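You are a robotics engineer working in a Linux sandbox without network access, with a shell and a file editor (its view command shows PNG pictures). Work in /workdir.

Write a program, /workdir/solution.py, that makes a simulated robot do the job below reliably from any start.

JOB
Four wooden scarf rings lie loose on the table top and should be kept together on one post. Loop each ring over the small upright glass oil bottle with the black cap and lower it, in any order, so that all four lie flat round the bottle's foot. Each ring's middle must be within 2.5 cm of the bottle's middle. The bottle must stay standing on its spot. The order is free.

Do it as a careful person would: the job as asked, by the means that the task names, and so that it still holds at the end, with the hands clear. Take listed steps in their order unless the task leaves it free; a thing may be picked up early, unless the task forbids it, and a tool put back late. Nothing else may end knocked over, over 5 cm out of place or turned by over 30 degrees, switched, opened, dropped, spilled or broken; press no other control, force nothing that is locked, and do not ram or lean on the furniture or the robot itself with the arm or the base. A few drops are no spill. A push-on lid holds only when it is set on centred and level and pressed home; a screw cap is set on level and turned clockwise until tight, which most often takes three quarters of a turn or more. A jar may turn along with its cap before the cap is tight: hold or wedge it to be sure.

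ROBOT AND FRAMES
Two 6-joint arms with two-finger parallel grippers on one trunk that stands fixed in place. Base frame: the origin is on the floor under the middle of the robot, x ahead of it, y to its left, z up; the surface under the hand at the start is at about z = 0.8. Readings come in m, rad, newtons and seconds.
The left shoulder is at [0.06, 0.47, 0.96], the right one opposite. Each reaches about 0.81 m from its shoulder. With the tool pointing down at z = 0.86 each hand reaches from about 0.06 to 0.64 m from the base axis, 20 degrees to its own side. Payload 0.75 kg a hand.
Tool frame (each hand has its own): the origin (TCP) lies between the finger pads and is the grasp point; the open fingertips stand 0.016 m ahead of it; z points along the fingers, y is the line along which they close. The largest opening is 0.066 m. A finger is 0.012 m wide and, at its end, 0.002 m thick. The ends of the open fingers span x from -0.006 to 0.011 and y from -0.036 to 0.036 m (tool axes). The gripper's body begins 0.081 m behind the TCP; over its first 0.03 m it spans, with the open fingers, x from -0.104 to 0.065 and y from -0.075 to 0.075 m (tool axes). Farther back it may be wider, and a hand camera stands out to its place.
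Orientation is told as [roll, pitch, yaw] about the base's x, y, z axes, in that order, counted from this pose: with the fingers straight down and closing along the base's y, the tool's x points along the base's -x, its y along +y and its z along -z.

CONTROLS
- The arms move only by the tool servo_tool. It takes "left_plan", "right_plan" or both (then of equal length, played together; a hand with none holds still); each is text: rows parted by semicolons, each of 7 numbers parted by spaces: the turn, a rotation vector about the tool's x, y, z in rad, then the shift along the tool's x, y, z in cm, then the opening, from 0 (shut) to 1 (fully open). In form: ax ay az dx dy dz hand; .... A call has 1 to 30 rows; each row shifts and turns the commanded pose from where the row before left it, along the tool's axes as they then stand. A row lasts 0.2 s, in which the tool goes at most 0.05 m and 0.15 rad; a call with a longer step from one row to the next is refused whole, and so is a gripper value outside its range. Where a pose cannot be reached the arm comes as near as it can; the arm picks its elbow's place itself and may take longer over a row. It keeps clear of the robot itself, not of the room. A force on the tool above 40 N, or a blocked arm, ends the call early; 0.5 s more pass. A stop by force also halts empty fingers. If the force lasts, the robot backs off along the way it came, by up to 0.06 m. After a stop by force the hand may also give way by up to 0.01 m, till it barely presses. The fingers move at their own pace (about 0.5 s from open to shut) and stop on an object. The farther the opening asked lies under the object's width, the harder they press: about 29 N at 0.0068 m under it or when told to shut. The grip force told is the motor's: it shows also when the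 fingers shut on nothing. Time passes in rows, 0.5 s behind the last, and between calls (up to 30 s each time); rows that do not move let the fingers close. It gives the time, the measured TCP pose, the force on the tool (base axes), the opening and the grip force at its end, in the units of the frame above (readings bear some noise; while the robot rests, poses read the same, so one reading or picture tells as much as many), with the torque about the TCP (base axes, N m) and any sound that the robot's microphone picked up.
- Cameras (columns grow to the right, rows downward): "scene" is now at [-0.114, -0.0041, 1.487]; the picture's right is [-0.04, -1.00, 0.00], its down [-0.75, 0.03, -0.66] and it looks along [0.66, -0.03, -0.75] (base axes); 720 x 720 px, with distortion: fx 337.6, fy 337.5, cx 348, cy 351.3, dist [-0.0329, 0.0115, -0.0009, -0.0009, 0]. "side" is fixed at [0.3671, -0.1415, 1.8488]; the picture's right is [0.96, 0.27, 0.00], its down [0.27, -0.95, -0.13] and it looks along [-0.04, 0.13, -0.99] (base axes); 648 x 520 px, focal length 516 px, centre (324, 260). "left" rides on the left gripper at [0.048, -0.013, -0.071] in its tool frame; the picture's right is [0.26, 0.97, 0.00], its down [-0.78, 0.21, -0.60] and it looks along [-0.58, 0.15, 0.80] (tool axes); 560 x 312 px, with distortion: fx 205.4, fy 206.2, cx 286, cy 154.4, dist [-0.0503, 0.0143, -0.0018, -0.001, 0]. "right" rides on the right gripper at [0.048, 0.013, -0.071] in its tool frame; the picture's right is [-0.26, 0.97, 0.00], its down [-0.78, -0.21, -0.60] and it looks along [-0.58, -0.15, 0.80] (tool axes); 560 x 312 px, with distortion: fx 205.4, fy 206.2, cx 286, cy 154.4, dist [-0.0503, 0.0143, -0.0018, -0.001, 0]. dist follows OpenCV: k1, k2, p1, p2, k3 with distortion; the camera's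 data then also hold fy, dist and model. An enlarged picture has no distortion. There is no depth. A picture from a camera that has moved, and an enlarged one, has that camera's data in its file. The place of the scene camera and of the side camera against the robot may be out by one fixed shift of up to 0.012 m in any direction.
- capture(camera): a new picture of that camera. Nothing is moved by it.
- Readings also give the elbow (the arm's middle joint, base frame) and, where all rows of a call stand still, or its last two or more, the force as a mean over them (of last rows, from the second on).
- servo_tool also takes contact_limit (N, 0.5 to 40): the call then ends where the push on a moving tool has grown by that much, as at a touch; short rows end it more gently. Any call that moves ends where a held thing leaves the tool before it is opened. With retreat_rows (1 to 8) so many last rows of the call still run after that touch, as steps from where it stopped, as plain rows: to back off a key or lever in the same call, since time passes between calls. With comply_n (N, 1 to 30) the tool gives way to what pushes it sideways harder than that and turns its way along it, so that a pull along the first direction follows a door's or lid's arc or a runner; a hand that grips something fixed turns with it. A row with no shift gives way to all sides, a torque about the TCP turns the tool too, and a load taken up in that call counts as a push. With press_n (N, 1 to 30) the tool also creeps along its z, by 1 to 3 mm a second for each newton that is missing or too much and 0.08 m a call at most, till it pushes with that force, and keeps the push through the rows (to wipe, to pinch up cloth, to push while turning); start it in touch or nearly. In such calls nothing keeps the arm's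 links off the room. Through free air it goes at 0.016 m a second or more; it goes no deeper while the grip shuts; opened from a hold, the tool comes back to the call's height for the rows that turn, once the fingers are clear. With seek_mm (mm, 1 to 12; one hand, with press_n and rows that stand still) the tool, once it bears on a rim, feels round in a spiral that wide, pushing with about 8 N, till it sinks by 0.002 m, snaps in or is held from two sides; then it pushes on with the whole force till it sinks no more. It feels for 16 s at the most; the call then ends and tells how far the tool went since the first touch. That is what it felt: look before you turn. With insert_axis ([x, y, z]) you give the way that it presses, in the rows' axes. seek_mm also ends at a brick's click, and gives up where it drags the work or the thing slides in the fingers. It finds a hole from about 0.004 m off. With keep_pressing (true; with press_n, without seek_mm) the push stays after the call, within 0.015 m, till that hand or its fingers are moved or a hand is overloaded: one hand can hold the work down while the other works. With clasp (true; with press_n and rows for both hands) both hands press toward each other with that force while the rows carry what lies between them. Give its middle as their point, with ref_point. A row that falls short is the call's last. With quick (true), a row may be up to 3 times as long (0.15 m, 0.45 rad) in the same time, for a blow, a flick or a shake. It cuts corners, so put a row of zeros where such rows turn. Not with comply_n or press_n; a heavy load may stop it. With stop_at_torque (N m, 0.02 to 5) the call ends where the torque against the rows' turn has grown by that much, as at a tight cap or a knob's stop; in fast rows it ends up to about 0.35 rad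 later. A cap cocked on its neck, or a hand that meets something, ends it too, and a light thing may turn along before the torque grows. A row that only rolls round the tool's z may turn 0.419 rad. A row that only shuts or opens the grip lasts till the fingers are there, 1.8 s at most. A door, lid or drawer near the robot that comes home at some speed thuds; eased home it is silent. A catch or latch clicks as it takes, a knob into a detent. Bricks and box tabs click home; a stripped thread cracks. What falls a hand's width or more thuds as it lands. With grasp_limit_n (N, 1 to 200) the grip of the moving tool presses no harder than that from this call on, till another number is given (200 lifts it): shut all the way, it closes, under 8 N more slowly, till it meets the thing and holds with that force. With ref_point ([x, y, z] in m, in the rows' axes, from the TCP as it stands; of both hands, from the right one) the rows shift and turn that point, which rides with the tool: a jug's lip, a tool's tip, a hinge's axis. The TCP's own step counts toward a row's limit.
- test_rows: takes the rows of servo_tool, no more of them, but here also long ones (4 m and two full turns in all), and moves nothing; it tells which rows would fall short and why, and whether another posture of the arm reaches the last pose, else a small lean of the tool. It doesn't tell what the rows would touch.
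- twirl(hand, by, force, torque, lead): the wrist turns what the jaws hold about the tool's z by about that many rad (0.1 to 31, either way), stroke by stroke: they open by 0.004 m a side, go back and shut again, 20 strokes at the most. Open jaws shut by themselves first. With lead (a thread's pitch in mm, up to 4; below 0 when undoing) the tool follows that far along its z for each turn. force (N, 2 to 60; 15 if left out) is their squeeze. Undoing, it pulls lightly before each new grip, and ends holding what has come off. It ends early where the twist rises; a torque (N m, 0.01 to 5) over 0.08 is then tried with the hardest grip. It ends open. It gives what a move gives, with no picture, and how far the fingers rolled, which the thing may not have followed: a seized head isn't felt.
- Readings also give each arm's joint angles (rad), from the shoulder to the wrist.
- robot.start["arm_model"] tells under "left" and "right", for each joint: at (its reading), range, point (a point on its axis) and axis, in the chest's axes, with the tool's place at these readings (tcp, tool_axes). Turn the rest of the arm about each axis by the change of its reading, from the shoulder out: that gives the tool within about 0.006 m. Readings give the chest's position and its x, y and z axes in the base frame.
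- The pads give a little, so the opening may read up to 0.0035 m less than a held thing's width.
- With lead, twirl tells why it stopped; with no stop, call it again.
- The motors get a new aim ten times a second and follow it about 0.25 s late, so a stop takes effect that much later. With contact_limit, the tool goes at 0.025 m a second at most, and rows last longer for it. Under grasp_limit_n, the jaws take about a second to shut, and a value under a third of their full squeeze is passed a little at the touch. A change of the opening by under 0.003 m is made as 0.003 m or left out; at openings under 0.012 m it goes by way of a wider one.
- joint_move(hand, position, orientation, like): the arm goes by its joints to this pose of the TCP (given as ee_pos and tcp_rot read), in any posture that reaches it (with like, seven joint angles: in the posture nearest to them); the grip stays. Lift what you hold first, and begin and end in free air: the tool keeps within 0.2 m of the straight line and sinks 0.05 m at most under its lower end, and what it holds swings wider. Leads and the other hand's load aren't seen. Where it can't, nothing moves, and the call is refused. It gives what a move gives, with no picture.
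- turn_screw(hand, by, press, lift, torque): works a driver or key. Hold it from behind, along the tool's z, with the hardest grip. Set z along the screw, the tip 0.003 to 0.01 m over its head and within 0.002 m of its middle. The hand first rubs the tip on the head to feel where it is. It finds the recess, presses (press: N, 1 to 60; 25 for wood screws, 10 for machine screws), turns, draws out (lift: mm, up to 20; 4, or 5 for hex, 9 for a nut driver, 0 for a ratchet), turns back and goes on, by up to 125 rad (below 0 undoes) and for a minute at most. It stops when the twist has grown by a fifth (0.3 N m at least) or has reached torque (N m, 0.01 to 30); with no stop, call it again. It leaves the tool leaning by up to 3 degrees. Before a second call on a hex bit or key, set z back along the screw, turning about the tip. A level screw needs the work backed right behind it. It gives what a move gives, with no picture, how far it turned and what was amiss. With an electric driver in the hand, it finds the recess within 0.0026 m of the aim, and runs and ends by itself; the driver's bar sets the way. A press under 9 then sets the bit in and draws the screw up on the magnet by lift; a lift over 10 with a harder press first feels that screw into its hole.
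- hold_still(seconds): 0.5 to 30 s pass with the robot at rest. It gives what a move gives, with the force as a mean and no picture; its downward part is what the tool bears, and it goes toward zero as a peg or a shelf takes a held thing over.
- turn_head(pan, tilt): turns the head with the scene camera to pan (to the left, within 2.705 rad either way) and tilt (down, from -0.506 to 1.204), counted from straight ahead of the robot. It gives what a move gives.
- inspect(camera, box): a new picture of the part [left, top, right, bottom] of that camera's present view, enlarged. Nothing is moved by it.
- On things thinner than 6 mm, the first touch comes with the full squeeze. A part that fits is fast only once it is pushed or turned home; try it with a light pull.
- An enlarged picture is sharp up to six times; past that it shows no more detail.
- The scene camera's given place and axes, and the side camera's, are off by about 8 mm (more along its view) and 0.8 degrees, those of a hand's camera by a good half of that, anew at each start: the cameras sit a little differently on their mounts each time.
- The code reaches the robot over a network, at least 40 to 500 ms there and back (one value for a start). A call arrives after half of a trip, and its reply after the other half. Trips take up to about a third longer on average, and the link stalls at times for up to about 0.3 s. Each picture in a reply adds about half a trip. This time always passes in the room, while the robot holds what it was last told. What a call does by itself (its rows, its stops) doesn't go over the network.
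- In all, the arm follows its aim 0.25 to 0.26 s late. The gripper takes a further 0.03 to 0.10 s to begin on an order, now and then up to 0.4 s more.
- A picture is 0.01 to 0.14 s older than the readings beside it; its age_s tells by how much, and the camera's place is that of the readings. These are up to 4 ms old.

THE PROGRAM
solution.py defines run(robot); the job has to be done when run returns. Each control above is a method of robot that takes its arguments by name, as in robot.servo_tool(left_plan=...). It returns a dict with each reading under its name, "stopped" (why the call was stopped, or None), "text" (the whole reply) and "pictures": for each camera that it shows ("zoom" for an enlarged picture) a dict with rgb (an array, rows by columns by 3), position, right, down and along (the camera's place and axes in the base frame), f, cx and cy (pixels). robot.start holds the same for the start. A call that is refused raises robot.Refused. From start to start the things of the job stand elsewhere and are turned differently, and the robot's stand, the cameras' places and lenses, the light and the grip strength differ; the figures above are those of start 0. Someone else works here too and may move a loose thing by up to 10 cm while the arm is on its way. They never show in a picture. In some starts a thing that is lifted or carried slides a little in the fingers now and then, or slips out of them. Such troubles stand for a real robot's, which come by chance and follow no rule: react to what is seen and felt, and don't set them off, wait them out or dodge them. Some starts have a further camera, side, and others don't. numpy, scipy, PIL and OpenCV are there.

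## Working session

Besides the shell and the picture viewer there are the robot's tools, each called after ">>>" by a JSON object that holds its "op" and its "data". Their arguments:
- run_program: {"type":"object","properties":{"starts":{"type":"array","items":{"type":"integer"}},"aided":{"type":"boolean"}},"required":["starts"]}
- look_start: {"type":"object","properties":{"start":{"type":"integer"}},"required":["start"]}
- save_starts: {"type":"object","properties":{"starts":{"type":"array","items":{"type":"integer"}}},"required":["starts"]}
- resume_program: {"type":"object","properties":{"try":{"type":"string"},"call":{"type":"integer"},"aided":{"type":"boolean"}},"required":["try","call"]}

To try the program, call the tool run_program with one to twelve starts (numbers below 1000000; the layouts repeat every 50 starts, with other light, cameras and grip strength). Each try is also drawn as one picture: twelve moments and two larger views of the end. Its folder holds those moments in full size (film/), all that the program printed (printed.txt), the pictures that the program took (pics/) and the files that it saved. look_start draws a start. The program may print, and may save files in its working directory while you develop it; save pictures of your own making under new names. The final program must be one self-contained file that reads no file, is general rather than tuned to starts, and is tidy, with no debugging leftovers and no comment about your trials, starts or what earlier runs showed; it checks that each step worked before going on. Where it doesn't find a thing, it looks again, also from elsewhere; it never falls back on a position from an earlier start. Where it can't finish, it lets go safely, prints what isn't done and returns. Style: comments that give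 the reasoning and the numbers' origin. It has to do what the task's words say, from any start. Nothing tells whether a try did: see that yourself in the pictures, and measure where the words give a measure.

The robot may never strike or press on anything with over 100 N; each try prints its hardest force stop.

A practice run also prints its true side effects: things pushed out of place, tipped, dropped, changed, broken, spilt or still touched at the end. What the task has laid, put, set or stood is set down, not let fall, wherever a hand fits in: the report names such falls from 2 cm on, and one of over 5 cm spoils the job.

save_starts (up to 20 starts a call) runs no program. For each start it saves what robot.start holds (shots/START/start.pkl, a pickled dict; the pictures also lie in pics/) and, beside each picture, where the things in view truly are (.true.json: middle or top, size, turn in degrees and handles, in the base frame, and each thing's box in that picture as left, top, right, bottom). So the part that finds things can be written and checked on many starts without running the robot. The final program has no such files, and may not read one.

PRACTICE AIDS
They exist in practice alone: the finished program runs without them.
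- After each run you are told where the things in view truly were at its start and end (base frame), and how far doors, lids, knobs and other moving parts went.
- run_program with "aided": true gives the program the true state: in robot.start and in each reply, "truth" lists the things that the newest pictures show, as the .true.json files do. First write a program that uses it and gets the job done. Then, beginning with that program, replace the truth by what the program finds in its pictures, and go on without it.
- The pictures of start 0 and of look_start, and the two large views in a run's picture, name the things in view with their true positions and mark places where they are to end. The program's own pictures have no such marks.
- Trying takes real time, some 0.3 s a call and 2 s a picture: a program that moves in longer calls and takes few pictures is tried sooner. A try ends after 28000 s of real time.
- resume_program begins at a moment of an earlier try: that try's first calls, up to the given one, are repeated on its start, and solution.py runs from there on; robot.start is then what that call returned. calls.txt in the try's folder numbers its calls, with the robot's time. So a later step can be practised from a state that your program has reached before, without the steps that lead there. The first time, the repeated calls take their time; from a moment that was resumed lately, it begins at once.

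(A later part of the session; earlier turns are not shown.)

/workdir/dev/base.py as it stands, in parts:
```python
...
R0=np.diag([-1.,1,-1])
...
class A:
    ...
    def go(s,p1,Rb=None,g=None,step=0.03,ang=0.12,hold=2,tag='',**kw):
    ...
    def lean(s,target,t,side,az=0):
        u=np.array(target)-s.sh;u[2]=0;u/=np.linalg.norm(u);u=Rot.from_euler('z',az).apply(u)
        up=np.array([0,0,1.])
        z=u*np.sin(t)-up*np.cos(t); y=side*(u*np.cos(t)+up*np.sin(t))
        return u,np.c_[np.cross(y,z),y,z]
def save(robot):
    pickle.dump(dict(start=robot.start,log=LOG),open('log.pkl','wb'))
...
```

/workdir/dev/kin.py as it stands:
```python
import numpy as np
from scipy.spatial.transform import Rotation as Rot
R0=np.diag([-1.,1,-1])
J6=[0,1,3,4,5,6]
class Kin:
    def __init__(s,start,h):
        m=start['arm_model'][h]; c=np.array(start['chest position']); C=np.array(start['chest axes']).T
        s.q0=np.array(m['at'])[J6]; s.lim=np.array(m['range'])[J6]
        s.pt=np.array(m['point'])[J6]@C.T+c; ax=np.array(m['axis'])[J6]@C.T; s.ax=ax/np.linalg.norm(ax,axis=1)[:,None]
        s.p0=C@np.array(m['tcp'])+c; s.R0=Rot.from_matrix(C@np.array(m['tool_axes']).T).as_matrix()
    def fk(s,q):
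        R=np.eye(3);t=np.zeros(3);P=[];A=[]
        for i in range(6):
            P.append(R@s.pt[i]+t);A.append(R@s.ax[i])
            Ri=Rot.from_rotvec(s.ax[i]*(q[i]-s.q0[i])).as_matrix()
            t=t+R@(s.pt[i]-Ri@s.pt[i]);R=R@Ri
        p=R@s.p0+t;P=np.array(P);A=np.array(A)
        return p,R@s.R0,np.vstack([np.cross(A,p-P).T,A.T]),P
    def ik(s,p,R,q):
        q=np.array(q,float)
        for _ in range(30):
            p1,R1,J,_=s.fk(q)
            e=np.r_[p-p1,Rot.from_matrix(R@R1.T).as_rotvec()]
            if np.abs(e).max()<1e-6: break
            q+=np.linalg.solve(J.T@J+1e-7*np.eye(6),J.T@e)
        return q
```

View /workdir/dev/m1.png

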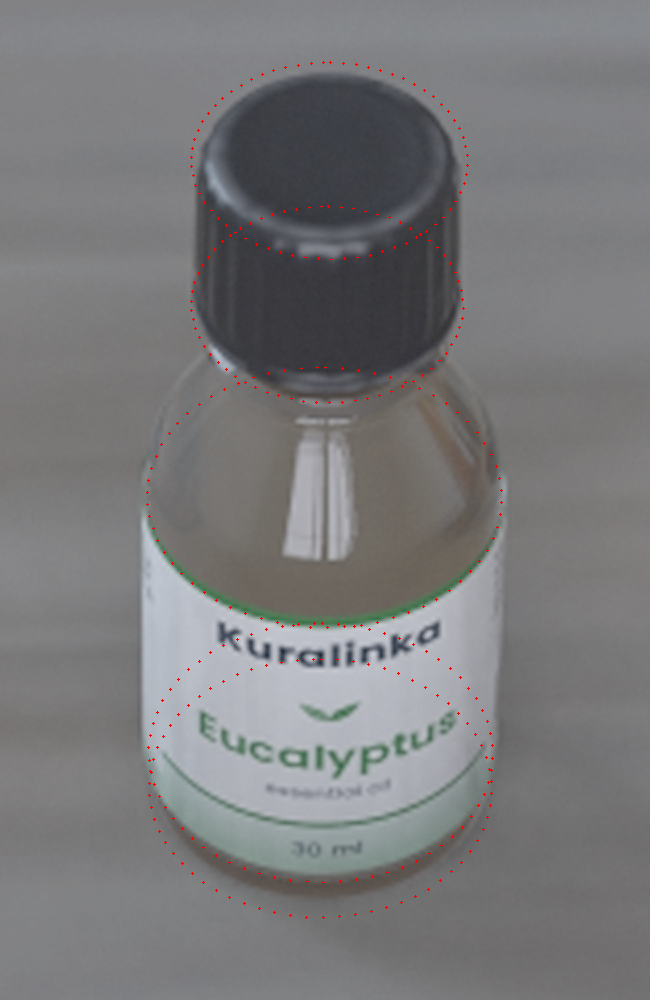

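```bash
cd /workdir; cat dev/base.py dev/kin.py > solution.py; cat >> solution.py <<'E'
def run(robot):
    T=robot.start['truth']
    B=np.array([t['centre'] for t in T if 'bottle' in t['name']][0]); B[2]=0.8
    rings=[np.array(t['centre']) for t in T if 'ring' in t['name']]
    arms={h:A(robot,h) for h in ('left','right')}
    for h,a in arms.items():
        sg=np.sign(a.sh[1]); P=np.array([0.38,0.47*sg,1.03]); u,R=a.lean(P,np.radians(20),-sg)
        a.go(P,R,tag='park',g=0.3)
    for h,a in arms.items():
        sg=np.sign(a.sh[1]); k=Kin(robot.start,h)
        for tgt in (B+[0,0,0.15],np.array([0.35,0.2*sg,0.88])):
            u,R=a.lean(tgt,np.radians(26),-sg)
            a.go(tgt-0.04*u,R,tag='to')
            q0=k.ik(a.p,a.R,np.array(a.r[h+'_joint angles'])[J6])
            for s in [1,2,3,4,3,2,1,0,-1,-2,-3,-2,-1,0,1,2,3]:
                q=q0+s*np.array([0.004,0.012,-0.012,0.004,0.006,0.004])
                p,R,_,_=k.fk(q); a.go(p,R,tag='sweep',hold=1)
        # a free spot for a touch
        c=[np.array([x,y*sg,0.8]) for x in np.arange(0.3,0.5,0.02) for y in np.arange(0.1,0.3,0.02)]
        P=max(c,key=lambda c:min(np.linalg.norm(c[:2]-o[:2]) for o in rings+[B]))
        u,R=a.lean(P,np.radians(20),-sg)
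        a.go(P+[0,0,0.1],R,tag='to')
        a.go(P+[0,0,0.035],R,tag='low')
        r=a.go(P+[0,0,-0.015],R,tag='touch',contact_limit=5,step=0.004,hold=0); print(r['text'][:300])
        a.go(a.p,tag='still')
        for i in range(4): a.go(a.p+[0,0,-0.003],tag='press')
        for i in range(8): a.go(a.p+[0,0,0.005],tag='rise')
        a.go(a.p+[0,0,0.05],tag='up')
        a.go(a.p+[0,0,-0.04],tag='down')
        P=np.array([0.38,0.47*sg,1.03]); u,R=a.lean(P,np.radians(20),-sg)
        a.go(a.p+[0,0,0.1],tag='up')
        a.go(P,R,tag='park')
    save(robot)
E
```

```text
(no output)
```

>>> {"op": "run_program", "data": {"starts": [1,5,11], "aided": true}}

```text
start 1: the program ran to its end; ended at 183 s after 114 calls; force stops 2, the hardest at 48 N; side effects: none; picture: runs/006_start1/film.png
truly, at the start (base frame, m): wooden scarf ring middle [0.425, 0.079, 0.803], turned 135.0 degrees; sorting table top [0.805, 0.375, 0.8], turned -90.0 degrees; wooden scarf ring middle [0.473, -0.299, 0.803], turned 124.0 degrees; wooden scarf ring middle [0.265, -0.139, 0.803], turned -70.0 degrees; wooden scarf ring middle [0.259, 0.08, 0.803], turned -144.0 degrees; lid middle [0.475, -0.03, 0.874], turned -90.0 degrees; oil dropper bottle middle [0.475, -0.03, 0.84], turned -90.0 degrees; right table drawer middle [0.388, -0.162, 0.676], slid to 0.0 (shut 0.0, open 0.3)
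truly, at the end (base frame, m): wooden scarf ring middle [0.425, 0.079, 0.803], turned 135.0 degrees; sorting table top [0.805, 0.375, 0.8], turned -90.0 degrees; wooden scarf ring middle [0.473, -0.299, 0.803], turned 124.0 degrees; wooden scarf ring middle [0.265, -0.139, 0.803], turned -70.0 degrees; wooden scarf ring middle [0.259, 0.08, 0.803], turned -144.0 degrees; middle table drawer middle [0.388, 0.375, 0.676], slid to 0.0 (shut 0.0, open 0.3); square scarf middle [0.717, 0.59, 0.814], its own corners [[0.471, 0.833, 0.814], [0.477, 0.352, 0.814], [0.962, 0.344, 0.815], [0.965, 0.838, 0.814]], 97% lying open; pressing mat middle [0.717, 0.59, 0.806], turned -90.0 degrees
truly, parts that move: right table drawer slides from 0 (shut) to 300 (open) mm: 0 at the start, 0 to 0 on the way, 0 at the end; middle table drawer slides from 0 (shut) to 300 (open) mm: 0 at the start, 0 to 0 on the way, 0 at the end
l got
clock: 155.0
left_ee_pos: [0.3766, 0.4714, 1.0717]
left_tcp_rot: [-0.37, 0.037, 1.571]
left_wrist_force: [-0.1, 0.0, -0.3]
left_wrist_torque: [0.01, -0.02, 0.03]
left_grip_width: 0.02
left_grasp_force: 0.0
left_joint angles: [-0.033, -0.377, 0.0, 1.958, 0.051, 1.192, 1.532]
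left_elbow: [0.005, 0.468
right still 156.5 cmd [ 0.32  -0.28   0.785] err [ 0.1  2.2 33.4] [ 1.1 -0.5 -0.3] F [-1.2, -1.3, -1.1] w 0.0194 0.1 None
right press 158.0 cmd [ 0.32  -0.28   0.782] err [ 0.2  2.2 36.5] [ 1.  -0.5 -0.1] F [-4.0, -1.9, 7.0] w 0.0194 0.4 None
right press 159.6 cmd [ 0.32  -0.28   0.779] err [ 0.6  2.5 39.5] [ 1.1 -0.7 -0.1] F [-5.2, -2.3, 18.2] w 0.0203 2.6 None
right press 161.1 cmd [ 0.32  -0.28   0.776] err [ 1.   2.6 42.4] [ 1.2 -0.8 -0.1] F [-11.1, -7.7, 31.1] w 0.0208 3.6 None
right press 162.4 cmd [ 0.32  -0.28   0.773] err [ 0.3  2.5 45.4] [ 1.3 -0.8 -0.3] F [-2.4, -2.0, 5.5] w 0.02 1.4 stopped in row 3 (right hand): the force on the tool passed its limit at 48 N (the readings are from after the stop); the commanded pose is now the measured one
right rise 164.0 cmd [ 0.32  -0.28   0.778] err [-1.2  1.4 40.4] [ 0.9 -0.3 -0.1] F [0.8, 1.7, -9.3] w 0.0192 0.0 None
right rise 165.5 cmd [ 0.32  -0.28   0.783] err [-3.   0.2 38.4] [ 0.6  0.1 -0.1] F [-0.5, 0.6, -12.4] w 0.0194 0.1 None
right rise 167.0 cmd [ 0.32  -0.28   0.788] err [-3.2 -0.1 39.2] [ 0.6  0.1 -0.1] F [1.2, 2.1, -11.3] w 0.0194 0.0 None
right rise 168.5 cmd [ 0.32  -0.28   0.793] err [-3.4 -0.4 38.5] [ 0.5  0.2 -0.1] F [0.3, 0.2, -10.3] w 0.0194 0.0 None
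right rise 170.0 cmd [ 0.32  -0.28   0.798] err [-3.3 -0.2 38.3] [ 0.6  0.1 -0.1] F [-1.0, 0.4, -11.2] w 0.0194 0.1 None
right rise 171.5 cmd [ 0.32  -0.28   0.803] err [-3.3 -0.2 38. ] [ 0.6  0.1 -0.1] F [-1.0, 0.6, -12.4] w 0.0194 0.0 None
right rise 173.0 cmd [ 0.32  -0.28   0.808] err [-3.5 -0.7 38.6] [ 0.6  0.1 -0.2] F [-0.6, 0.0, -10.3] w 0.0194 0.1 None
right rise 174.5 cmd [ 0.32  -0.28   0.813] err [-3.  -0.5 37.9] [ 0.6  0.1 -0.1] F [-0.8, 1.0, -12.2] w 0.0194 0.1 None
right up 176.2 cmd [ 0.32  -0.28   0.863] err [-3.7 -1.1 37.6] [ 0.6  0.1 -0.1] F [0.5, 0.8, -9.2] w 0.0194 0.1 None
right down 177.9 cmd [ 0.32  -0.28   0.823] err [ 1.4  2.  50.2] [ 1.6 -1.5 -0.1] F [1.2, 0.5, 7.6] w 0.0194 0.2 None
right up 180.0 cmd [ 0.32  -0.28   0.923] err [-4.  -1.5 36.6] [0.6 0.1 0. ] F [1.9, 2.8, -9.6] w 0.0194 0.1 None
right park 182.9 cmd [ 0.38 -0.47  1.03] err [-6.2 -4.  38.5] [ 1.8 -1.4 -0.1] F [-9.1, 2.5, -7.4] w 0.0194 0.2 None

start 5: the program ran to its end; ended at 173 s after 114 calls; force stops 1, the hardest at 44 N; side effects: none; picture: runs/006_start5/film.png
truly, at the start (base frame, m): wooden scarf ring middle [0.483, 0.128, 0.803], turned 112.0 degrees; sorting table top [0.855, 0.425, 0.8], turned -90.0 degrees; wooden scarf ring middle [0.552, -0.239, 0.803], turned 54.0 degrees; wooden scarf ring middle [0.336, -0.002, 0.803], turned 18.0 degrees; wooden scarf ring middle [0.328, 0.111, 0.803], turned -50.0 degrees; lid middle [0.525, 0.02, 0.874], turned -90.0 degrees; oil dropper bottle middle [0.525, 0.02, 0.84], turned -90.0 degrees; right table drawer middle [0.438, -0.112, 0.676], slid to 0.0 (shut 0.0, open 0.3)
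truly, at the end (base frame, m): wooden scarf ring middle [0.483, 0.128, 0.803], turned 112.0 degrees; sorting table top [0.855, 0.425, 0.8], turned -90.0 degrees; wooden scarf ring middle [0.552, -0.239, 0.803], turned 54.0 degrees; wooden scarf ring middle [0.336, -0.002, 0.803], turned 18.0 degrees; wooden scarf ring middle [0.328, 0.111, 0.803], turned -50.0 degrees; middle table drawer middle [0.439, 0.425, 0.676], slid to 0.0 (shut 0.0, open 0.3)
truly, parts that move: right table drawer slides from 0 (shut) to 300 (open) mm: 0 at the start, 0 to 0 on the way, 0 at the end; middle table drawer slides from 0 (shut) to 300 (open) mm: 0 at the start, 0 to 0 on the way, 0 at the end
as the tool got
clock: 145.9
left_ee_pos: [0.378, 0.4711, 1.0605]
left_tcp_rot: [-0.358, 0.026, 1.569]
left_wrist_force: [2.0, 0.9, 2.7]
left_wrist_torque: [-0.09, 0.39, -0.04]
left_grip_width: 0.0202
left_grasp_force: 0.0
left_joint angles: [-0.024, -0.365, 0.0, 1.981, 0.038, 1.168, 1.539]
left_elbow: [0.0089, 0.4
right still 147.3 cmd [ 0.3   -0.28   0.785] err [ 3.5  4.1 35.1] [ 1.2 -0.4 -0.1] F [-2.4, -3.3, 0.3] w 0.0202 0.1 None
right press 148.8 cmd [ 0.3   -0.28   0.782] err [ 3.6  4.3 38.1] [ 1.2 -0.4 -0.1] F [-3.8, -3.9, 10.8] w 0.0206 1.4 None
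right press 150.2 cmd [ 0.3   -0.28   0.779] err [ 4.3  4.3 41.2] [ 1.3 -0.7  0. ] F [-7.7, -7.5, 24.4] w 0.021 3.3 None
right press 151.5 cmd [ 0.3   -0.28   0.776] err [ 4.   4.  44.2] [ 1.2 -0.7  0.1] F [-2.6, -4.4, 5.2] w 0.0206 0.8 stopped in row 3 (right hand): the force on the tool passed its limit at 44 N (the readings are from after the stop); the commanded pose is now the measured one
right press 153.0 cmd [ 0.3   -0.28   0.773] err [ 4.   4.2 47.3] [ 1.3 -0.8  0.1] F [-6.7, -6.8, 17.7] w 0.0208 2.8 None
right rise 154.4 cmd [ 0.3   -0.28   0.778] err [ 3.8  3.9 42.2] [ 1.2 -0.7  0.1] F [-0.7, -2.0, 0.1] w 0.0204 0.9 None
right rise 155.9 cmd [ 0.3   -0.28   0.783] err [ 1.   2.  38.3] [ 0.7  0.  -0.1] F [1.6, 0.9, -12.0] w 0.0202 0.0 None
right rise 157.4 cmd [ 0.3   -0.28   0.788] err [ 0.1  1.6 37. ] [0.5 0.1 0. ] F [-1.7, 0.4, -10.6] w 0.0202 0.1 None
right rise 158.8 cmd [ 0.3   -0.28   0.793] err [ 0.1  1.5 36.9] [0.5 0.1 0. ] F [0.3, -2.1, -11.6] w 0.0202 0.1 None
right rise 160.2 cmd [ 0.3   -0.28   0.798] err [-0.5  0.9 37.1] [ 0.6  0.2 -0. ] F [-0.2, -1.4, -10.3] w 0.0202 0.1 None
right rise 161.7 cmd [ 0.3   -0.28   0.803] err [-0.3  1.1 36.9] [ 0.7  0.2 -0. ] F [2.1, -1.6, -11.3] w 0.0202 0.0 None
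right rise 163.1 cmd [ 0.3   -0.28   0.808] err [-0.1  1.3 36.8] [0.6 0.3 0.1] F [-0.8, 0.4, -11.5] w 0.0202 0.1 None
right rise 164.5 cmd [ 0.3   -0.28   0.813] err [ 0.1  1.4 37.3] [0.6 0.3 0.1] F [-0.8, -0.2, -11.3] w 0.0202 0.0 None
right up 166.1 cmd [ 0.3   -0.28   0.863] err [-0.8  0.9 37.3] [0.6 0.2 0.2] F [0.1, 0.9, -10.1] w 0.0202 0.0 None
right down 167.8 cmd [ 0.3   -0.28   0.823] err [ 4.9  4.8 49.2] [ 1.7 -1.3  0.1] F [1.1, 1.8, 7.2] w 0.0202 0.0 None
right up 169.8 cmd [ 0.3   -0.28   0.923] err [-0.2 -1.1 37.1] [0.6 0.1 0.1] F [0.7, 0.7, -9.7] w 0.0202 0.1 None
right park 172.7 cmd [ 0.38 -0.47  1.03] err [ 0.  -0.6 38.8] [ 1.9 -0.9  0.5] F [-9.7, 0.9, -8.7] w 0.0202 0.0 None

start 11: the program ran to its end; ended at 161 s after 114 calls; force stops 1, the hardest at 46 N; side effects: none; picture: runs/006_start11/film.png
truly, at the start (base frame, m): wooden scarf ring middle [0.485, 0.219, 0.803], turned -176.0 degrees; sorting table top [0.855, 0.475, 0.8], turned -90.0 degrees; wooden scarf ring middle [0.575, -0.067, 0.803], turned -104.0 degrees; wooden scarf ring middle [0.341, -0.191, 0.803], turned 50.0 degrees; wooden scarf ring middle [0.342, 0.058, 0.803], turned 74.0 degrees; lid middle [0.525, 0.07, 0.874], turned -90.0 degrees; oil dropper bottle middle [0.525, 0.07, 0.84], turned -90.0 degrees; right table drawer middle [0.438, -0.062, 0.676], slid to 0.0 (shut 0.0, open 0.3)
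truly, at the end (base frame, m): wooden scarf ring middle [0.485, 0.219, 0.803], turned -176.0 degrees; sorting table top [0.855, 0.475, 0.8], turned -90.0 degrees; wooden scarf ring middle [0.575, -0.067, 0.803], turned -104.0 degrees; wooden scarf ring middle [0.341, -0.191, 0.803], turned 50.0 degrees; wooden scarf ring middle [0.342, 0.058, 0.803], turned 74.0 degrees; middle table drawer middle [0.439, 0.475, 0.676], slid to 0.0 (shut 0.0, open 0.3)
truly, parts that move: right table drawer slides from 0 (shut) to 300 (open) mm: 0 at the start, 0 to 0 on the way, 0 at the end; middle table drawer slides from 0 (shut) to 300 (open) mm: 0 at the start, 0 to 0 on the way, 0 at the end
pped in row 7 (right hand): the force on the tool changed by as much as was asked; the commanded pose now lies on the row's line, as far along as the tool got
clock: 136.2
left_ee_pos: [0.3769, 0.4714, 1.0718]
left_tcp_rot: [-0.368, 0.024, 1.567]
left_wrist_force: [-3.1, -0.2, -4.1]
left_wrist_torque: [-0.01, -0.37, 0.0]
left_grip_width: 0.0205
left_grasp_force: 0.0
left_joint angles: [-0.026, -0.377, 0.0, 1.957, 0.038, 1.194, 1.538]
left_elbow: [0.005, 0
right still 137.5 cmd [ 0.48  -0.28   0.785] err [-2.9 -2.1 35.3] [ 0.6 -0.  -0.5] F [-2.0, -1.0, 1.4] w 0.0205 0.8 None
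right press 138.8 cmd [ 0.48  -0.28   0.782] err [-2.9 -2.1 38.3] [ 0.6 -0.  -0.5] F [0.5, -1.0, 4.7] w 0.0201 0.1 None
right press 140.2 cmd [ 0.48  -0.28   0.779] err [-1.6 -1.3 41.6] [ 0.7 -0.5 -0.5] F [-0.1, -0.9, 5.7] w 0.0201 0.1 None
right press 141.5 cmd [ 0.48  -0.28   0.776] err [-1.4 -1.3 44.3] [ 0.8 -0.6 -0.5] F [-8.3, -3.8, 11.1] w 0.0205 0.4 None
right press 142.9 cmd [ 0.48  -0.28   0.773] err [-0.9 -1.2 47.4] [ 0.9 -0.7 -0.5] F [-11.4, -4.6, 16.9] w 0.0213 2.4 None
right rise 144.2 cmd [ 0.48  -0.28   0.778] err [-1.2 -1.3 42.4] [ 0.8 -0.5 -0.5] F [-9.6, -3.0, 7.7] w 0.0205 0.9 None
right rise 145.5 cmd [ 0.48  -0.28   0.783] err [-2.  -1.3 37.4] [ 0.7 -0.3 -0.5] F [-4.8, -3.1, -0.8] w 0.0198 0.1 None
right rise 146.9 cmd [ 0.48  -0.28   0.788] err [-2.9 -1.7 32.2] [ 0.5  0.1 -0.5] F [-1.2, -0.7, -3.7] w 0.0198 0.1 None
right rise 148.2 cmd [ 0.48  -0.28   0.793] err [-4.9 -2.6 27. ] [ 0.2  0.7 -0.5] F [2.2, -0.1, -7.1] w 0.0198 0.1 None
right rise 149.5 cmd [ 0.48  -0.28   0.798] err [-6.2 -3.2 23.5] [ 0.   1.2 -0.5] F [4.3, 1.3, -10.4] w 0.0201 0.1 None
right rise 150.8 cmd [ 0.48  -0.28   0.803] err [-7.2 -3.6 22.5] [-0.   1.4 -0.5] F [2.1, 0.3, -10.4] w 0.0201 0.0 None
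right rise 152.2 cmd [ 0.48  -0.28   0.808] err [-7.7 -3.7 21.8] [-0.1  1.5 -0.4] F [0.0, -0.1, -10.4] w 0.0201 0.1 None
right rise 153.5 cmd [ 0.48  -0.28   0.813] err [-8.2 -4.  22.1] [-0.1  1.5 -0.4] F [0.8, 0.2, -10.2] w 0.0201 0.0 None
right up 155.0 cmd [ 0.48  -0.28   0.863] err [-6.6 -2.8 21.7] [-0.1  1.4 -0.4] F [3.0, -0.2, -9.5] w 0.0201 0.0 None
right down 156.5 cmd [ 0.48  -0.28   0.823] err [-0.9 -0.9 42.2] [ 0.7 -0.7 -0.6] F [0.6, 0.9, 6.3] w 0.0201 0.1 None
right up 158.5 cmd [ 0.48  -0.28   0.923] err [-4.7 -3.1 20.8] [ 0.   1.5 -0.3] F [1.0, 1.0, -8.2] w 0.0201 0.1 None
right park 161.2 cmd [ 0.38 -0.47  1.03] err [-1.4 -4.3 29.3] [ 0.9  0.6 -0.3] F [10.9, 1.7, -0.4] w 0.0201 0.0 None
```

```bash
cd /workdir; for s in 1 5 11; do grep -E "low|touch|still|press" runs/006_start$s/printed.txt | cut -c1-260 | grep -v "^stopped"; echo; done; cat > dev/fitarm2.py <<'E'
import pickle,sys,numpy as np
sys.path.insert(0,'dev'); from kin import *
np.set_printoptions(precision=2,suppress=True,linewidth=200)
for run in sys.argv[1:]:
    D=pickle.load(open(run+'/log.pkl','rb'))
    for h in ('left','right'):
        k=Kin(D['start'],h); print(run,h); qp=None;qcp=None
        for l in D['log']:
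            if l['kind']!='move' or l['h']!=h: continue
            if l['tag']=='touch': break
            r=l['r']; q=np.array(r[h+'_joint angles'])[J6]
            pe=np.array(r[h+'_ee_pos']); Re=Rot.from_euler('xyz',r[h+'_tcp_rot']).as_matrix()@R0
            qc=k.ik(l['p'],l['R'],q)
            f=lambda v:' '.join('%4.0f'%(x*1000) for x in v)
            if qp is not None: print(f"{l['tag']:6s}",'dqc',f(qc-qcp),' | dq',f(q-qp),' | e',f(qc-q), q if l['tag']!='sweep' else '')
            qp=q;qcp=qc
E
python3 dev/fitarm2.py runs/006_start1
```

```text
left low 65.7 cmd [0.34  0.28  0.835] err [ 1.7 -4.6  8. ] [-1.2 -0.6  0.3] F [1.8, -1.1, 7.2] w 0.02 0.2 None
left touch 68.2 cmd [0.34  0.28  0.785] err [ 2.7 -5.1 36.1] [-1.4 -0.8 -0. ] F [0.3, -1.4, 3.3] w 0.0205 1.9 stopped in row 8 (left hand): the force on the tool changed by as much as was asked; the commanded pose now lies on the row's line, as far along as th
left still 69.8 cmd [0.34  0.28  0.785] err [ 2.5 -5.1 36.1] [-1.4 -0.8 -0. ] F [0.7, -1.1, 3.0] w 0.0203 0.3 None
left press 71.3 cmd [0.34  0.28  0.782] err [ 2.7 -5.2 39.1] [-1.5 -0.9 -0. ] F [-2.3, 1.6, 15.3] w 0.0208 2.1 None
left press 72.8 cmd [0.34  0.28  0.779] err [ 2.8 -5.3 42. ] [-1.4 -1.1  0. ] F [-11.7, 9.1, 22.1] w 0.0211 2.3 None
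left press 74.4 cmd [0.34  0.28  0.776] err [ 3.1 -5.4 45. ] [-1.4 -1.2  0.1] F [-12.0, 10.3, 29.0] w 0.0216 4.1 None
left press 75.7 cmd [0.34  0.28  0.773] err [ 2.7 -5.2 48.2] [-1.5 -1.2  0.1] F [-2.9, 0.0, 6.9] w 0.0211 2.3 stopped in row 3 (left hand): the force on the tool passed its limit at 46 N (the readings are from after the stop); the commanded pose is now the mea
right low 152.4 cmd [ 0.32  -0.28   0.835] err [0.2 2.4 3.7] [ 0.9 -0.3  0.3] F [0.8, 2.4, 7.7] w 0.0194 0.1 None
right touch 155.0 cmd [ 0.32  -0.28   0.785] err [ 0.1  2.2 33.3] [ 1.1 -0.5 -0.3] F [-2.3, -1.4, -0.3] w 0.0192 0.0 stopped in row 8 (right hand): the force on the tool changed by as much as was asked; the commanded pose now lies on the row's line, as far alo
right still 156.5 cmd [ 0.32  -0.28   0.785] err [ 0.1  2.2 33.4] [ 1.1 -0.5 -0.3] F [-1.2, -1.3, -1.1] w 0.0194 0.1 None
right press 158.0 cmd [ 0.32  -0.28   0.782] err [ 0.2  2.2 36.5] [ 1.  -0.5 -0.1] F [-4.0, -1.9, 7.0] w 0.0194 0.4 None
right press 159.6 cmd [ 0.32  -0.28   0.779] err [ 0.6  2.5 39.5] [ 1.1 -0.7 -0.1] F [-5.2, -2.3, 18.2] w 0.0203 2.6 None
right press 161.1 cmd [ 0.32  -0.28   0.776] err [ 1.   2.6 42.4] [ 1.2 -0.8 -0.1] F [-11.1, -7.7, 31.1] w 0.0208 3.6 None
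right press 162.4 cmd [ 0.32  -0.28   0.773] err [ 0.3  2.5 45.4] [ 1.3 -0.8 -0.3] F [-2.4, -2.0, 5.5] w 0.02 1.4 stopped in row 3 (right hand): the force on the tool passed its limit at 48 N (the readings are from after the stop); the commanded pose is now th

left low 60.9 cmd [0.38  0.28  0.835] err [ 2.8 -3.2  7.2] [-1.  -0.7  0. ] F [0.8, -1.7, 7.2] w 0.0202 0.0 None
left touch 63.3 cmd [0.38  0.28  0.785] err [ 3.4 -3.3 35.7] [-1.3 -0.8  0. ] F [-0.7, -0.3, 2.0] w 0.0204 1.0 stopped in row 8 (left hand): the force on the tool changed by as much as was asked; the commanded pose now lies on the row's line, as far along as t
left still 64.7 cmd [0.38  0.28  0.785] err [ 3.3 -3.3 35.7] [-1.3 -0.8  0. ] F [0.2, -0.9, 1.7] w 0.0204 0.1 None
left press 66.1 cmd [0.38  0.28  0.782] err [ 3.4 -3.4 38.8] [-1.3 -0.9  0. ] F [-4.2, 0.5, 8.2] w 0.0204 0.8 None
left press 67.6 cmd [0.38  0.28  0.779] err [ 4.1 -4.  41.7] [-1.4 -1.2 -0.1] F [-6.3, 5.1, 10.7] w 0.0206 1.3 None
left press 69.0 cmd [0.38  0.28  0.776] err [ 4.3 -4.1 44.6] [-1.4 -1.3 -0.1] F [-9.7, 7.8, 20.1] w 0.0208 2.4 None
left press 70.4 cmd [0.38  0.28  0.773] err [ 4.6 -4.3 47.5] [-1.5 -1.5 -0.2] F [-11.0, 9.0, 29.0] w 0.0212 3.6 None
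right low 143.6 cmd [ 0.3   -0.28   0.835] err [3.  2.7 5.1] [ 1.1 -0.3 -0.1] F [1.8, 0.9, 7.5] w 0.0202 0.1 None
right touch 145.9 cmd [ 0.3   -0.28   0.785] err [ 3.5  4.  35. ] [ 1.2 -0.4 -0.1] F [-1.4, -2.5, 0.6] w 0.0199 0.2 stopped in row 8 (right hand): the force on the tool changed by as much as was asked; the commanded pose now lies on the row's line, as far alon
right still 147.3 cmd [ 0.3   -0.28   0.785] err [ 3.5  4.1 35.1] [ 1.2 -0.4 -0.1] F [-2.4, -3.3, 0.3] w 0.0202 0.1 None
right press 148.8 cmd [ 0.3   -0.28   0.782] err [ 3.6  4.3 38.1] [ 1.2 -0.4 -0.1] F [-3.8, -3.9, 10.8] w 0.0206 1.4 None
right press 150.2 cmd [ 0.3   -0.28   0.779] err [ 4.3  4.3 41.2] [ 1.3 -0.7  0. ] F [-7.7, -7.5, 24.4] w 0.021 3.3 None
right press 151.5 cmd [ 0.3   -0.28   0.776] err [ 4.   4.  44.2] [ 1.2 -0.7  0.1] F [-2.6, -4.4, 5.2] w 0.0206 0.8 stopped in row 3 (right hand): the force on the tool passed its limit at 44 N (the readings are from after the stop); the commanded pose is now 
right press 153.0 cmd [ 0.3   -0.28   0.773] err [ 4.   4.2 47.3] [ 1.3 -0.8  0.1] F [-6.7, -6.8, 17.7] w 0.0208 2.8 None

left low 56.3 cmd [0.3   0.28  0.835] err [ 2.5 -2.8  4.4] [-0.8 -0.5 -0.2] F [2.4, -0.7, 7.6] w 0.0205 0.1 None
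left touch 58.6 cmd [0.3   0.28  0.785] err [ 2.3 -3.2 33.3] [-0.6 -0.3 -0.1] F [-0.5, -1.8, -2.0] w 0.0198 0.1 stopped in row 8 (left hand): the force on the tool changed by as much as was asked; the commanded pose now lies on the row's line, as far along as 
left still 59.9 cmd [0.3   0.28  0.785] err [ 2.4 -3.  33.4] [-0.6 -0.4 -0. ] F [3.5, -3.2, -4.1] w 0.0201 0.0 None
left press 61.4 cmd [0.3   0.28  0.782] err [ 2.3 -3.  36.4] [-0.6 -0.4 -0. ] F [3.1, -0.7, 3.1] w 0.0201 0.0 None
left press 62.8 cmd [0.3   0.28  0.779] err [ 2.7 -3.2 39.4] [-0.7 -0.7 -0.1] F [-1.3, 4.0, 19.6] w 0.0209 1.5 None
left press 64.1 cmd [0.3   0.28  0.776] err [ 2.8 -3.3 42.3] [-0.9 -1.  -0.1] F [-5.7, 4.4, 27.3] w 0.0209 1.5 None
left press 65.3 cmd [0.3   0.28  0.773] err [ 2.5 -3.1 45.3] [-1.2 -0.8 -0.1] F [-3.5, 1.0, 4.4] w 0.0209 1.4 stopped in row 3 (left hand): the force on the tool passed its limit at 46 N (the readings are from after the stop); the commanded pose is now the mea
right low 134.1 cmd [ 0.48  -0.28   0.835] err [-2.3 -1.5  4.1] [ 0.5  0.2 -0.2] F [2.3, 2.0, 6.9] w 0.0201 0.0 None
right touch 136.2 cmd [ 0.48  -0.28   0.785] err [-2.8 -2.1 35.2] [ 0.6 -0.  -0.5] F [-1.8, -1.1, 2.0] w 0.0201 0.2 stopped in row 7 (right hand): the force on the tool changed by as much as was asked; the commanded pose now lies on the row's line, as far alon
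right still 137.5 cmd [ 0.48  -0.28   0.785] err [-2.9 -2.1 35.3] [ 0.6 -0.  -0.5] F [-2.0, -1.0, 1.4] w 0.0205 0.8 None
right press 138.8 cmd [ 0.48  -0.28   0.782] err [-2.9 -2.1 38.3] [ 0.6 -0.  -0.5] F [0.5, -1.0, 4.7] w 0.0201 0.1 None
right press 140.2 cmd [ 0.48  -0.28   0.779] err [-1.6 -1.3 41.6] [ 0.7 -0.5 -0.5] F [-0.1, -0.9, 5.7] w 0.0201 0.1 None
right press 141.5 cmd [ 0.48  -0.28   0.776] err [-1.4 -1.3 44.3] [ 0.8 -0.6 -0.5] F [-8.3, -3.8, 11.1] w 0.0205 0.4 None
right press 142.9 cmd [ 0.48  -0.28   0.773] err [-0.9 -1.2 47.4] [ 0.9 -0.7 -0.5] F [-11.4, -4.6, 16.9] w 0.0213 2.4 None

runs/006_start1 left
to     dqc  879  972 -995   -0  -82    0  | dq  888  946 -988  -28  -82   33  | e    2   15   -7    3   -2  -12 [ 0.88  0.61  1.08 -0.    0.99  1.58]
sweep  dqc    4   12  -12    4    6    4  | dq    5   14  -16    9    7   -7  | e    1   13   -3   -2   -3   -1 
sweep  dqc    4   12  -12    4    6    4  | dq    2   12  -10    2    6    6  | e    3   13   -5    0   -3   -3 
sweep  dqc    4   12  -12    4    6    4  | dq    4   10   -7    8    0   -2  | e    3   15  -10   -4    3    3 
sweep  dqc    4   12  -12    4    6    4  | dq    3   11  -11    0    7    7  | e    4   16  -11    0    2    0 
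sweep  dqc   -4  -12   12   -4   -6   -4  | dq    0    0   -2    0    5    0  | e   -0    4    3   -4   -9   -4 
sweep  dqc   -4  -12   12   -4   -6   -4  | dq   -3    0    9    0   -9   -7  | e   -1   -8    6   -8   -6   -1 
sweep  dqc   -4  -12   12   -4   -6   -4  | dq   -2    0    9   -7   -3   -2  | e   -3  -20    9   -5   -9   -3 
sweep  dqc   -4  -12   12   -4   -6   -4  | dq   -5   -2   12   -3   -7   -5  | e   -2  -30    9   -6   -8   -2 
sweep  dqc   -4  -12   12   -4   -6   -4  | dq   -6  -12   14   -4   -9   -5  | e   -0  -30    7   -6   -5   -1 
sweep  dqc   -4  -12   12   -4   -6   -4  | dq   -7   -7    2   -3    0   -7  | e    3  -35   17   -7  -11    2 
sweep  dqc   -4  -12   12   -4   -6   -4  | dq    0  -18   23   -3  -12   -2  | e   -1  -29    6   -8   -5    0 
sweep  dqc    4   12  -12    4    6    4  | dq    0   -1    0    1   -2    0  | e    3  -16   -6   -5    3    4 
sweep  dqc    4   12  -12    4    6    4  | dq    2    0  -16    0   12    5  | e    5   -4   -2   -1   -3    3 
sweep  dqc    4   12  -12    4    6    4  | dq    5    0   -7    4    2    5  | e    4    8   -7   -1    1    2 
sweep  dqc    4   12  -12    4    6    4  | dq    6    5  -11    1    3    9  | e    2   15   -8    2    4   -3 
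sweep  dqc    4   12  -12    4    6    4  | dq    5   19  -26    2   20    5  | e    1    8    6    4  -10   -4 
sweep  dqc    4   12  -12    4    6    4  | dq    2    9   -5    9    0    0  | e    3   11   -1   -1   -4    0 
to     dqc -141 -705 1319  -10 -632  -14  | dq -133 -684 1307   -2 -624  -21  | e   -5  -10   11   -9  -12    7 [ 0.75 -0.03  2.34  0.01  0.39  1.56]
sweep  dqc    4   12  -12    4    6    4  | dq   -2    0    0   23   -3  -14  | e    1    2   -1  -28   -3   25 
sweep  dqc    4   12  -12    4    6    4  | dq    4    0   -5  -11    0   18  | e    1   14   -8  -13    3   11 
sweep  dqc    4   12  -12    4    6    4  | dq    1    7  -14   11   10    2  | e    4   19   -6  -20   -1   13 
sweep  dqc    4   12  -12    4    6    4  | dq    2   12   -9    0    0    0  | e    6   19   -9  -16    5   17 
sweep  dqc   -4  -12   12   -4   -6   -4  | dq    0    0    0    3    0   -6  | e    2    7    3  -23   -1   19 
sweep  dqc   -4  -12   12   -4   -6   -4  | dq   -3    0    9  -10   -3    4  | e    1   -5    6  -17   -4   11 
sweep  dqc   -4  -12   12   -4   -6   -4  | dq   -2   -5    9    0   -2   -4  | e   -1  -12    9  -21   -8   11 
sweep  dqc   -4  -12   12   -4   -6   -4  | dq   -7  -13   15    7  -12  -26  | e    2  -11    6  -32   -2   33 
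sweep  dqc   -4  -12   12   -4   -6   -4  | dq   -3  -12   14   -2   -7   -5  | e    1  -11    4  -34   -1   34 
sweep  dqc   -4  -12   12   -4   -6   -4  | dq   -4  -10    7  -26    0   19  | e    1  -13    9  -12   -7   11 
sweep  dqc   -4  -12   12   -4   -6   -4  | dq    0  -13   14   -5   -7    0  | e   -3  -12    7  -11   -6    7 
sweep  dqc    4   12  -12    4    6    4  | dq    0    0   -1    7    0   -2  | e    1    0   -4  -14    0   13 
sweep  dqc    4   12  -12    4    6    4  | dq    0    0   -7   10    2   -5  | e    5   12   -9  -20    4   22 
sweep  dqc    4   12  -12    4    6    4  | dq    4    7  -18   12   10   -3  | e    5   17   -3  -28    0   29 
sweep  dqc    4   12  -12    4    6    4  | dq    1   13   -7   -1    0    7  | e    8   16   -8  -23    6   26 
sweep  dqc    4   12  -12    4    6    4  | dq    2   12  -14    7    7    1  | e   10   16   -6  -26    5   29 
sweep  dqc    4   12  -12    4    6    4  | dq    7   12  -10    7    7    4  | e    7   16   -8  -29    4   29 
to     dqc -166 -101  -10  -13  198  -11  | dq -154  -75  -12  -23  199   12  | e   -4   -9   -6  -19    3    6 [ 0.6  -0.1   2.31  0.02  0.59  1.56]
low    dqc    0  175   81    1 -256   -1  | dq   -1  147   68    5 -248   -5  | e   -3   19    7  -23   -5    9 [0.6  0.05 2.38 0.03 0.34 1.56]
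runs/006_start1 right
to     dqc  814  803 -707    0 -200   -0  | dq  817  780 -688  -14 -209   11  | e    3   14  -20   -2    5    3 [0.81 0.45 1.38 0.   0.87 1.57]
sweep  dqc    4   12  -12    4    6    4  | dq    5   14  -19    0   12    7  | e    2   12  -13    2   -1    0 
sweep  dqc    4   12  -12    4    6    4  | dq    5   12   -9    6    0    5  | e    1   12  -16    0    5   -1 
sweep  dqc    4   12  -12    4    6    4  | dq    5   14  -17    0   12    7  | e   -0   10  -11    4   -1   -4 
sweep  dqc    4   12  -12    4    6    4  | dq    4    9   -6   10    2   -4  | e   -0   13  -17   -2    3    4 
sweep  dqc   -4  -12   12   -4   -6   -4  | dq    0    0   -1   -3    0    0  | e   -4    1   -4   -3   -3    0 
sweep  dqc   -4  -12   12   -4   -6   -4  | dq   -4    0    1    0    0   -5  | e   -4  -11    7   -7   -9    1 
sweep  dqc   -4  -12   12   -4   -6   -4  | dq   -3    0   13   -4   -7   -2  | e   -5  -23    6   -7   -8   -1 
sweep  dqc   -4  -12   12   -4   -6   -4  | dq   -4   -5   19   -7  -11   -1  | e   -5  -30   -1   -4   -3   -4 
sweep  dqc   -4  -12   12   -4   -6   -4  | dq   -5  -13   10    0   -5   -6  | e   -4  -29    1   -8   -4   -2 
sweep  dqc   -4  -12   12   -4   -6   -4  | dq   -3  -13   16   -7  -10   -3  | e   -5  -28   -3   -5    0   -3 
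sweep  dqc   -4  -12   12   -4   -6   -4  | dq   -4  -13   12    0   -4   -5  | e   -5  -27   -3   -9   -2   -2 
sweep  dqc    4   12  -12    4    6    4  | dq    0    0    0   -3    0    3  | e   -1  -15  -15   -2    4   -1 
sweep  dqc    4   12  -12    4    6    4  | dq    5    0   -7    0    4    7  | e   -2   -3  -20    2    6   -4 
sweep  dqc    4   12  -12    4    6    4  | dq    2    0  -17    2    8    2  | e   -0    9  -15    4    4   -2 
sweep  dqc    4   12  -12    4    6    4  | dq    5    9  -11    3    4    7  | e   -1   12  -16    5    6   -5 
sweep  dqc    4   12  -12    4    6    4  | dq    4   10  -10    5    2    3  | e   -1   14  -18    4   10   -4 
sweep  dqc    4   12  -12    4    6    4  | dq    5   16  -18    2   12    7  | e   -2   10  -12    6    4   -7 
to     dqc  -77 -535 1031  -11 -514  -13  | dq  -79 -509 1018   21 -508  -43  | e   -0  -16    1  -26   -1   23 [ 0.75 -0.02  2.35  0.03  0.38  1.54]
sweep  dqc    4   12  -12    4    6    4  | dq    6    0    0  -19    2   26  | e   -2   -4  -11   -3    3    1 
sweep  dqc    4   12  -12    4    6    4  | dq    0    0  -11   15    1   -7  | e    2    8  -12  -14    8   12 
sweep  dqc    4   12  -12    4    6    4  | dq    3    7  -12    4    9    3  | e    3   13  -12  -14    5   13 
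sweep  dqc    4   12  -12    4    6    4  | dq    5   12  -10    0    2    9  | e    2   13  -14  -10    9    8 
sweep  dqc   -4  -12   12   -4   -6   -4  | dq    2    0    0  -14    3   16  | e   -4    1   -2    0   -0  -12 
sweep  dqc   -4  -12   12   -4   -6   -4  | dq   -2    0    9   16   -3  -26  | e   -6  -11    1  -20   -3   10 
sweep  dqc   -4  -12   12   -4   -6   -4  | dq   -3  -11   13  -13   -5    0  | e   -7  -12    0  -11   -4    6 
sweep  dqc   -4  -12   12   -4   -6   -4  | dq   -5  -12    9   -1   -4   -4  | e   -6  -12    3  -14   -6    6 
sweep  dqc   -4  -12   12   -4   -6   -4  | dq    0  -10   12  -13   -7    2  | e  -10  -14    3   -5   -5    0 
sweep  dqc   -4  -12   12   -4   -6   -4  | dq   -6  -13   13   -1   -5   -4  | e   -8  -13    2   -8   -6    0 
sweep  dqc   -4  -12   12   -4   -6   -4  | dq   -5  -10   10   -4   -3   -3  | e   -7  -15    4   -8   -9   -1 
sweep  dqc    4   12  -12    4    6    4  | dq    0    0    0   -3   -4    3  | e   -3   -3   -8   -1    1    0 
sweep  dqc    4   12  -12    4    6    4  | dq    2    0   -9    8    4    0  | e   -1    9  -11   -5    3    4 
sweep  dqc    4   12  -12    4    6    4  | dq    3    7  -10    2    7    0  | e   -0   14  -13   -3    2    8 
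sweep  dqc    4   12  -12    4    6    4  | dq    6   14  -14    4    3   13  | e   -2   12  -11   -3    5   -1 
sweep  dqc    4   12  -12    4    6    4  | dq    5   12  -11    5    5    3  | e   -3   12  -12   -4    6    0 
sweep  dqc    4   12  -12    4    6    4  | dq    0    9  -10    7    4    0  | e    1   15  -14   -7    8    4 
to     dqc -131 -152   45  -13  193  -11  | dq -124 -126   33   -4  193  -14  | e   -6  -11   -2  -16    8    7 [ 0.64 -0.14  2.36  0.02  0.58  1.56]
low    dqc    0  184   84    1 -268   -1  | dq   -7  161   84   18 -263  -26  | e    1   12   -2  -32    3   32 [0.63 0.02 2.45 0.04 0.32 1.54]
```

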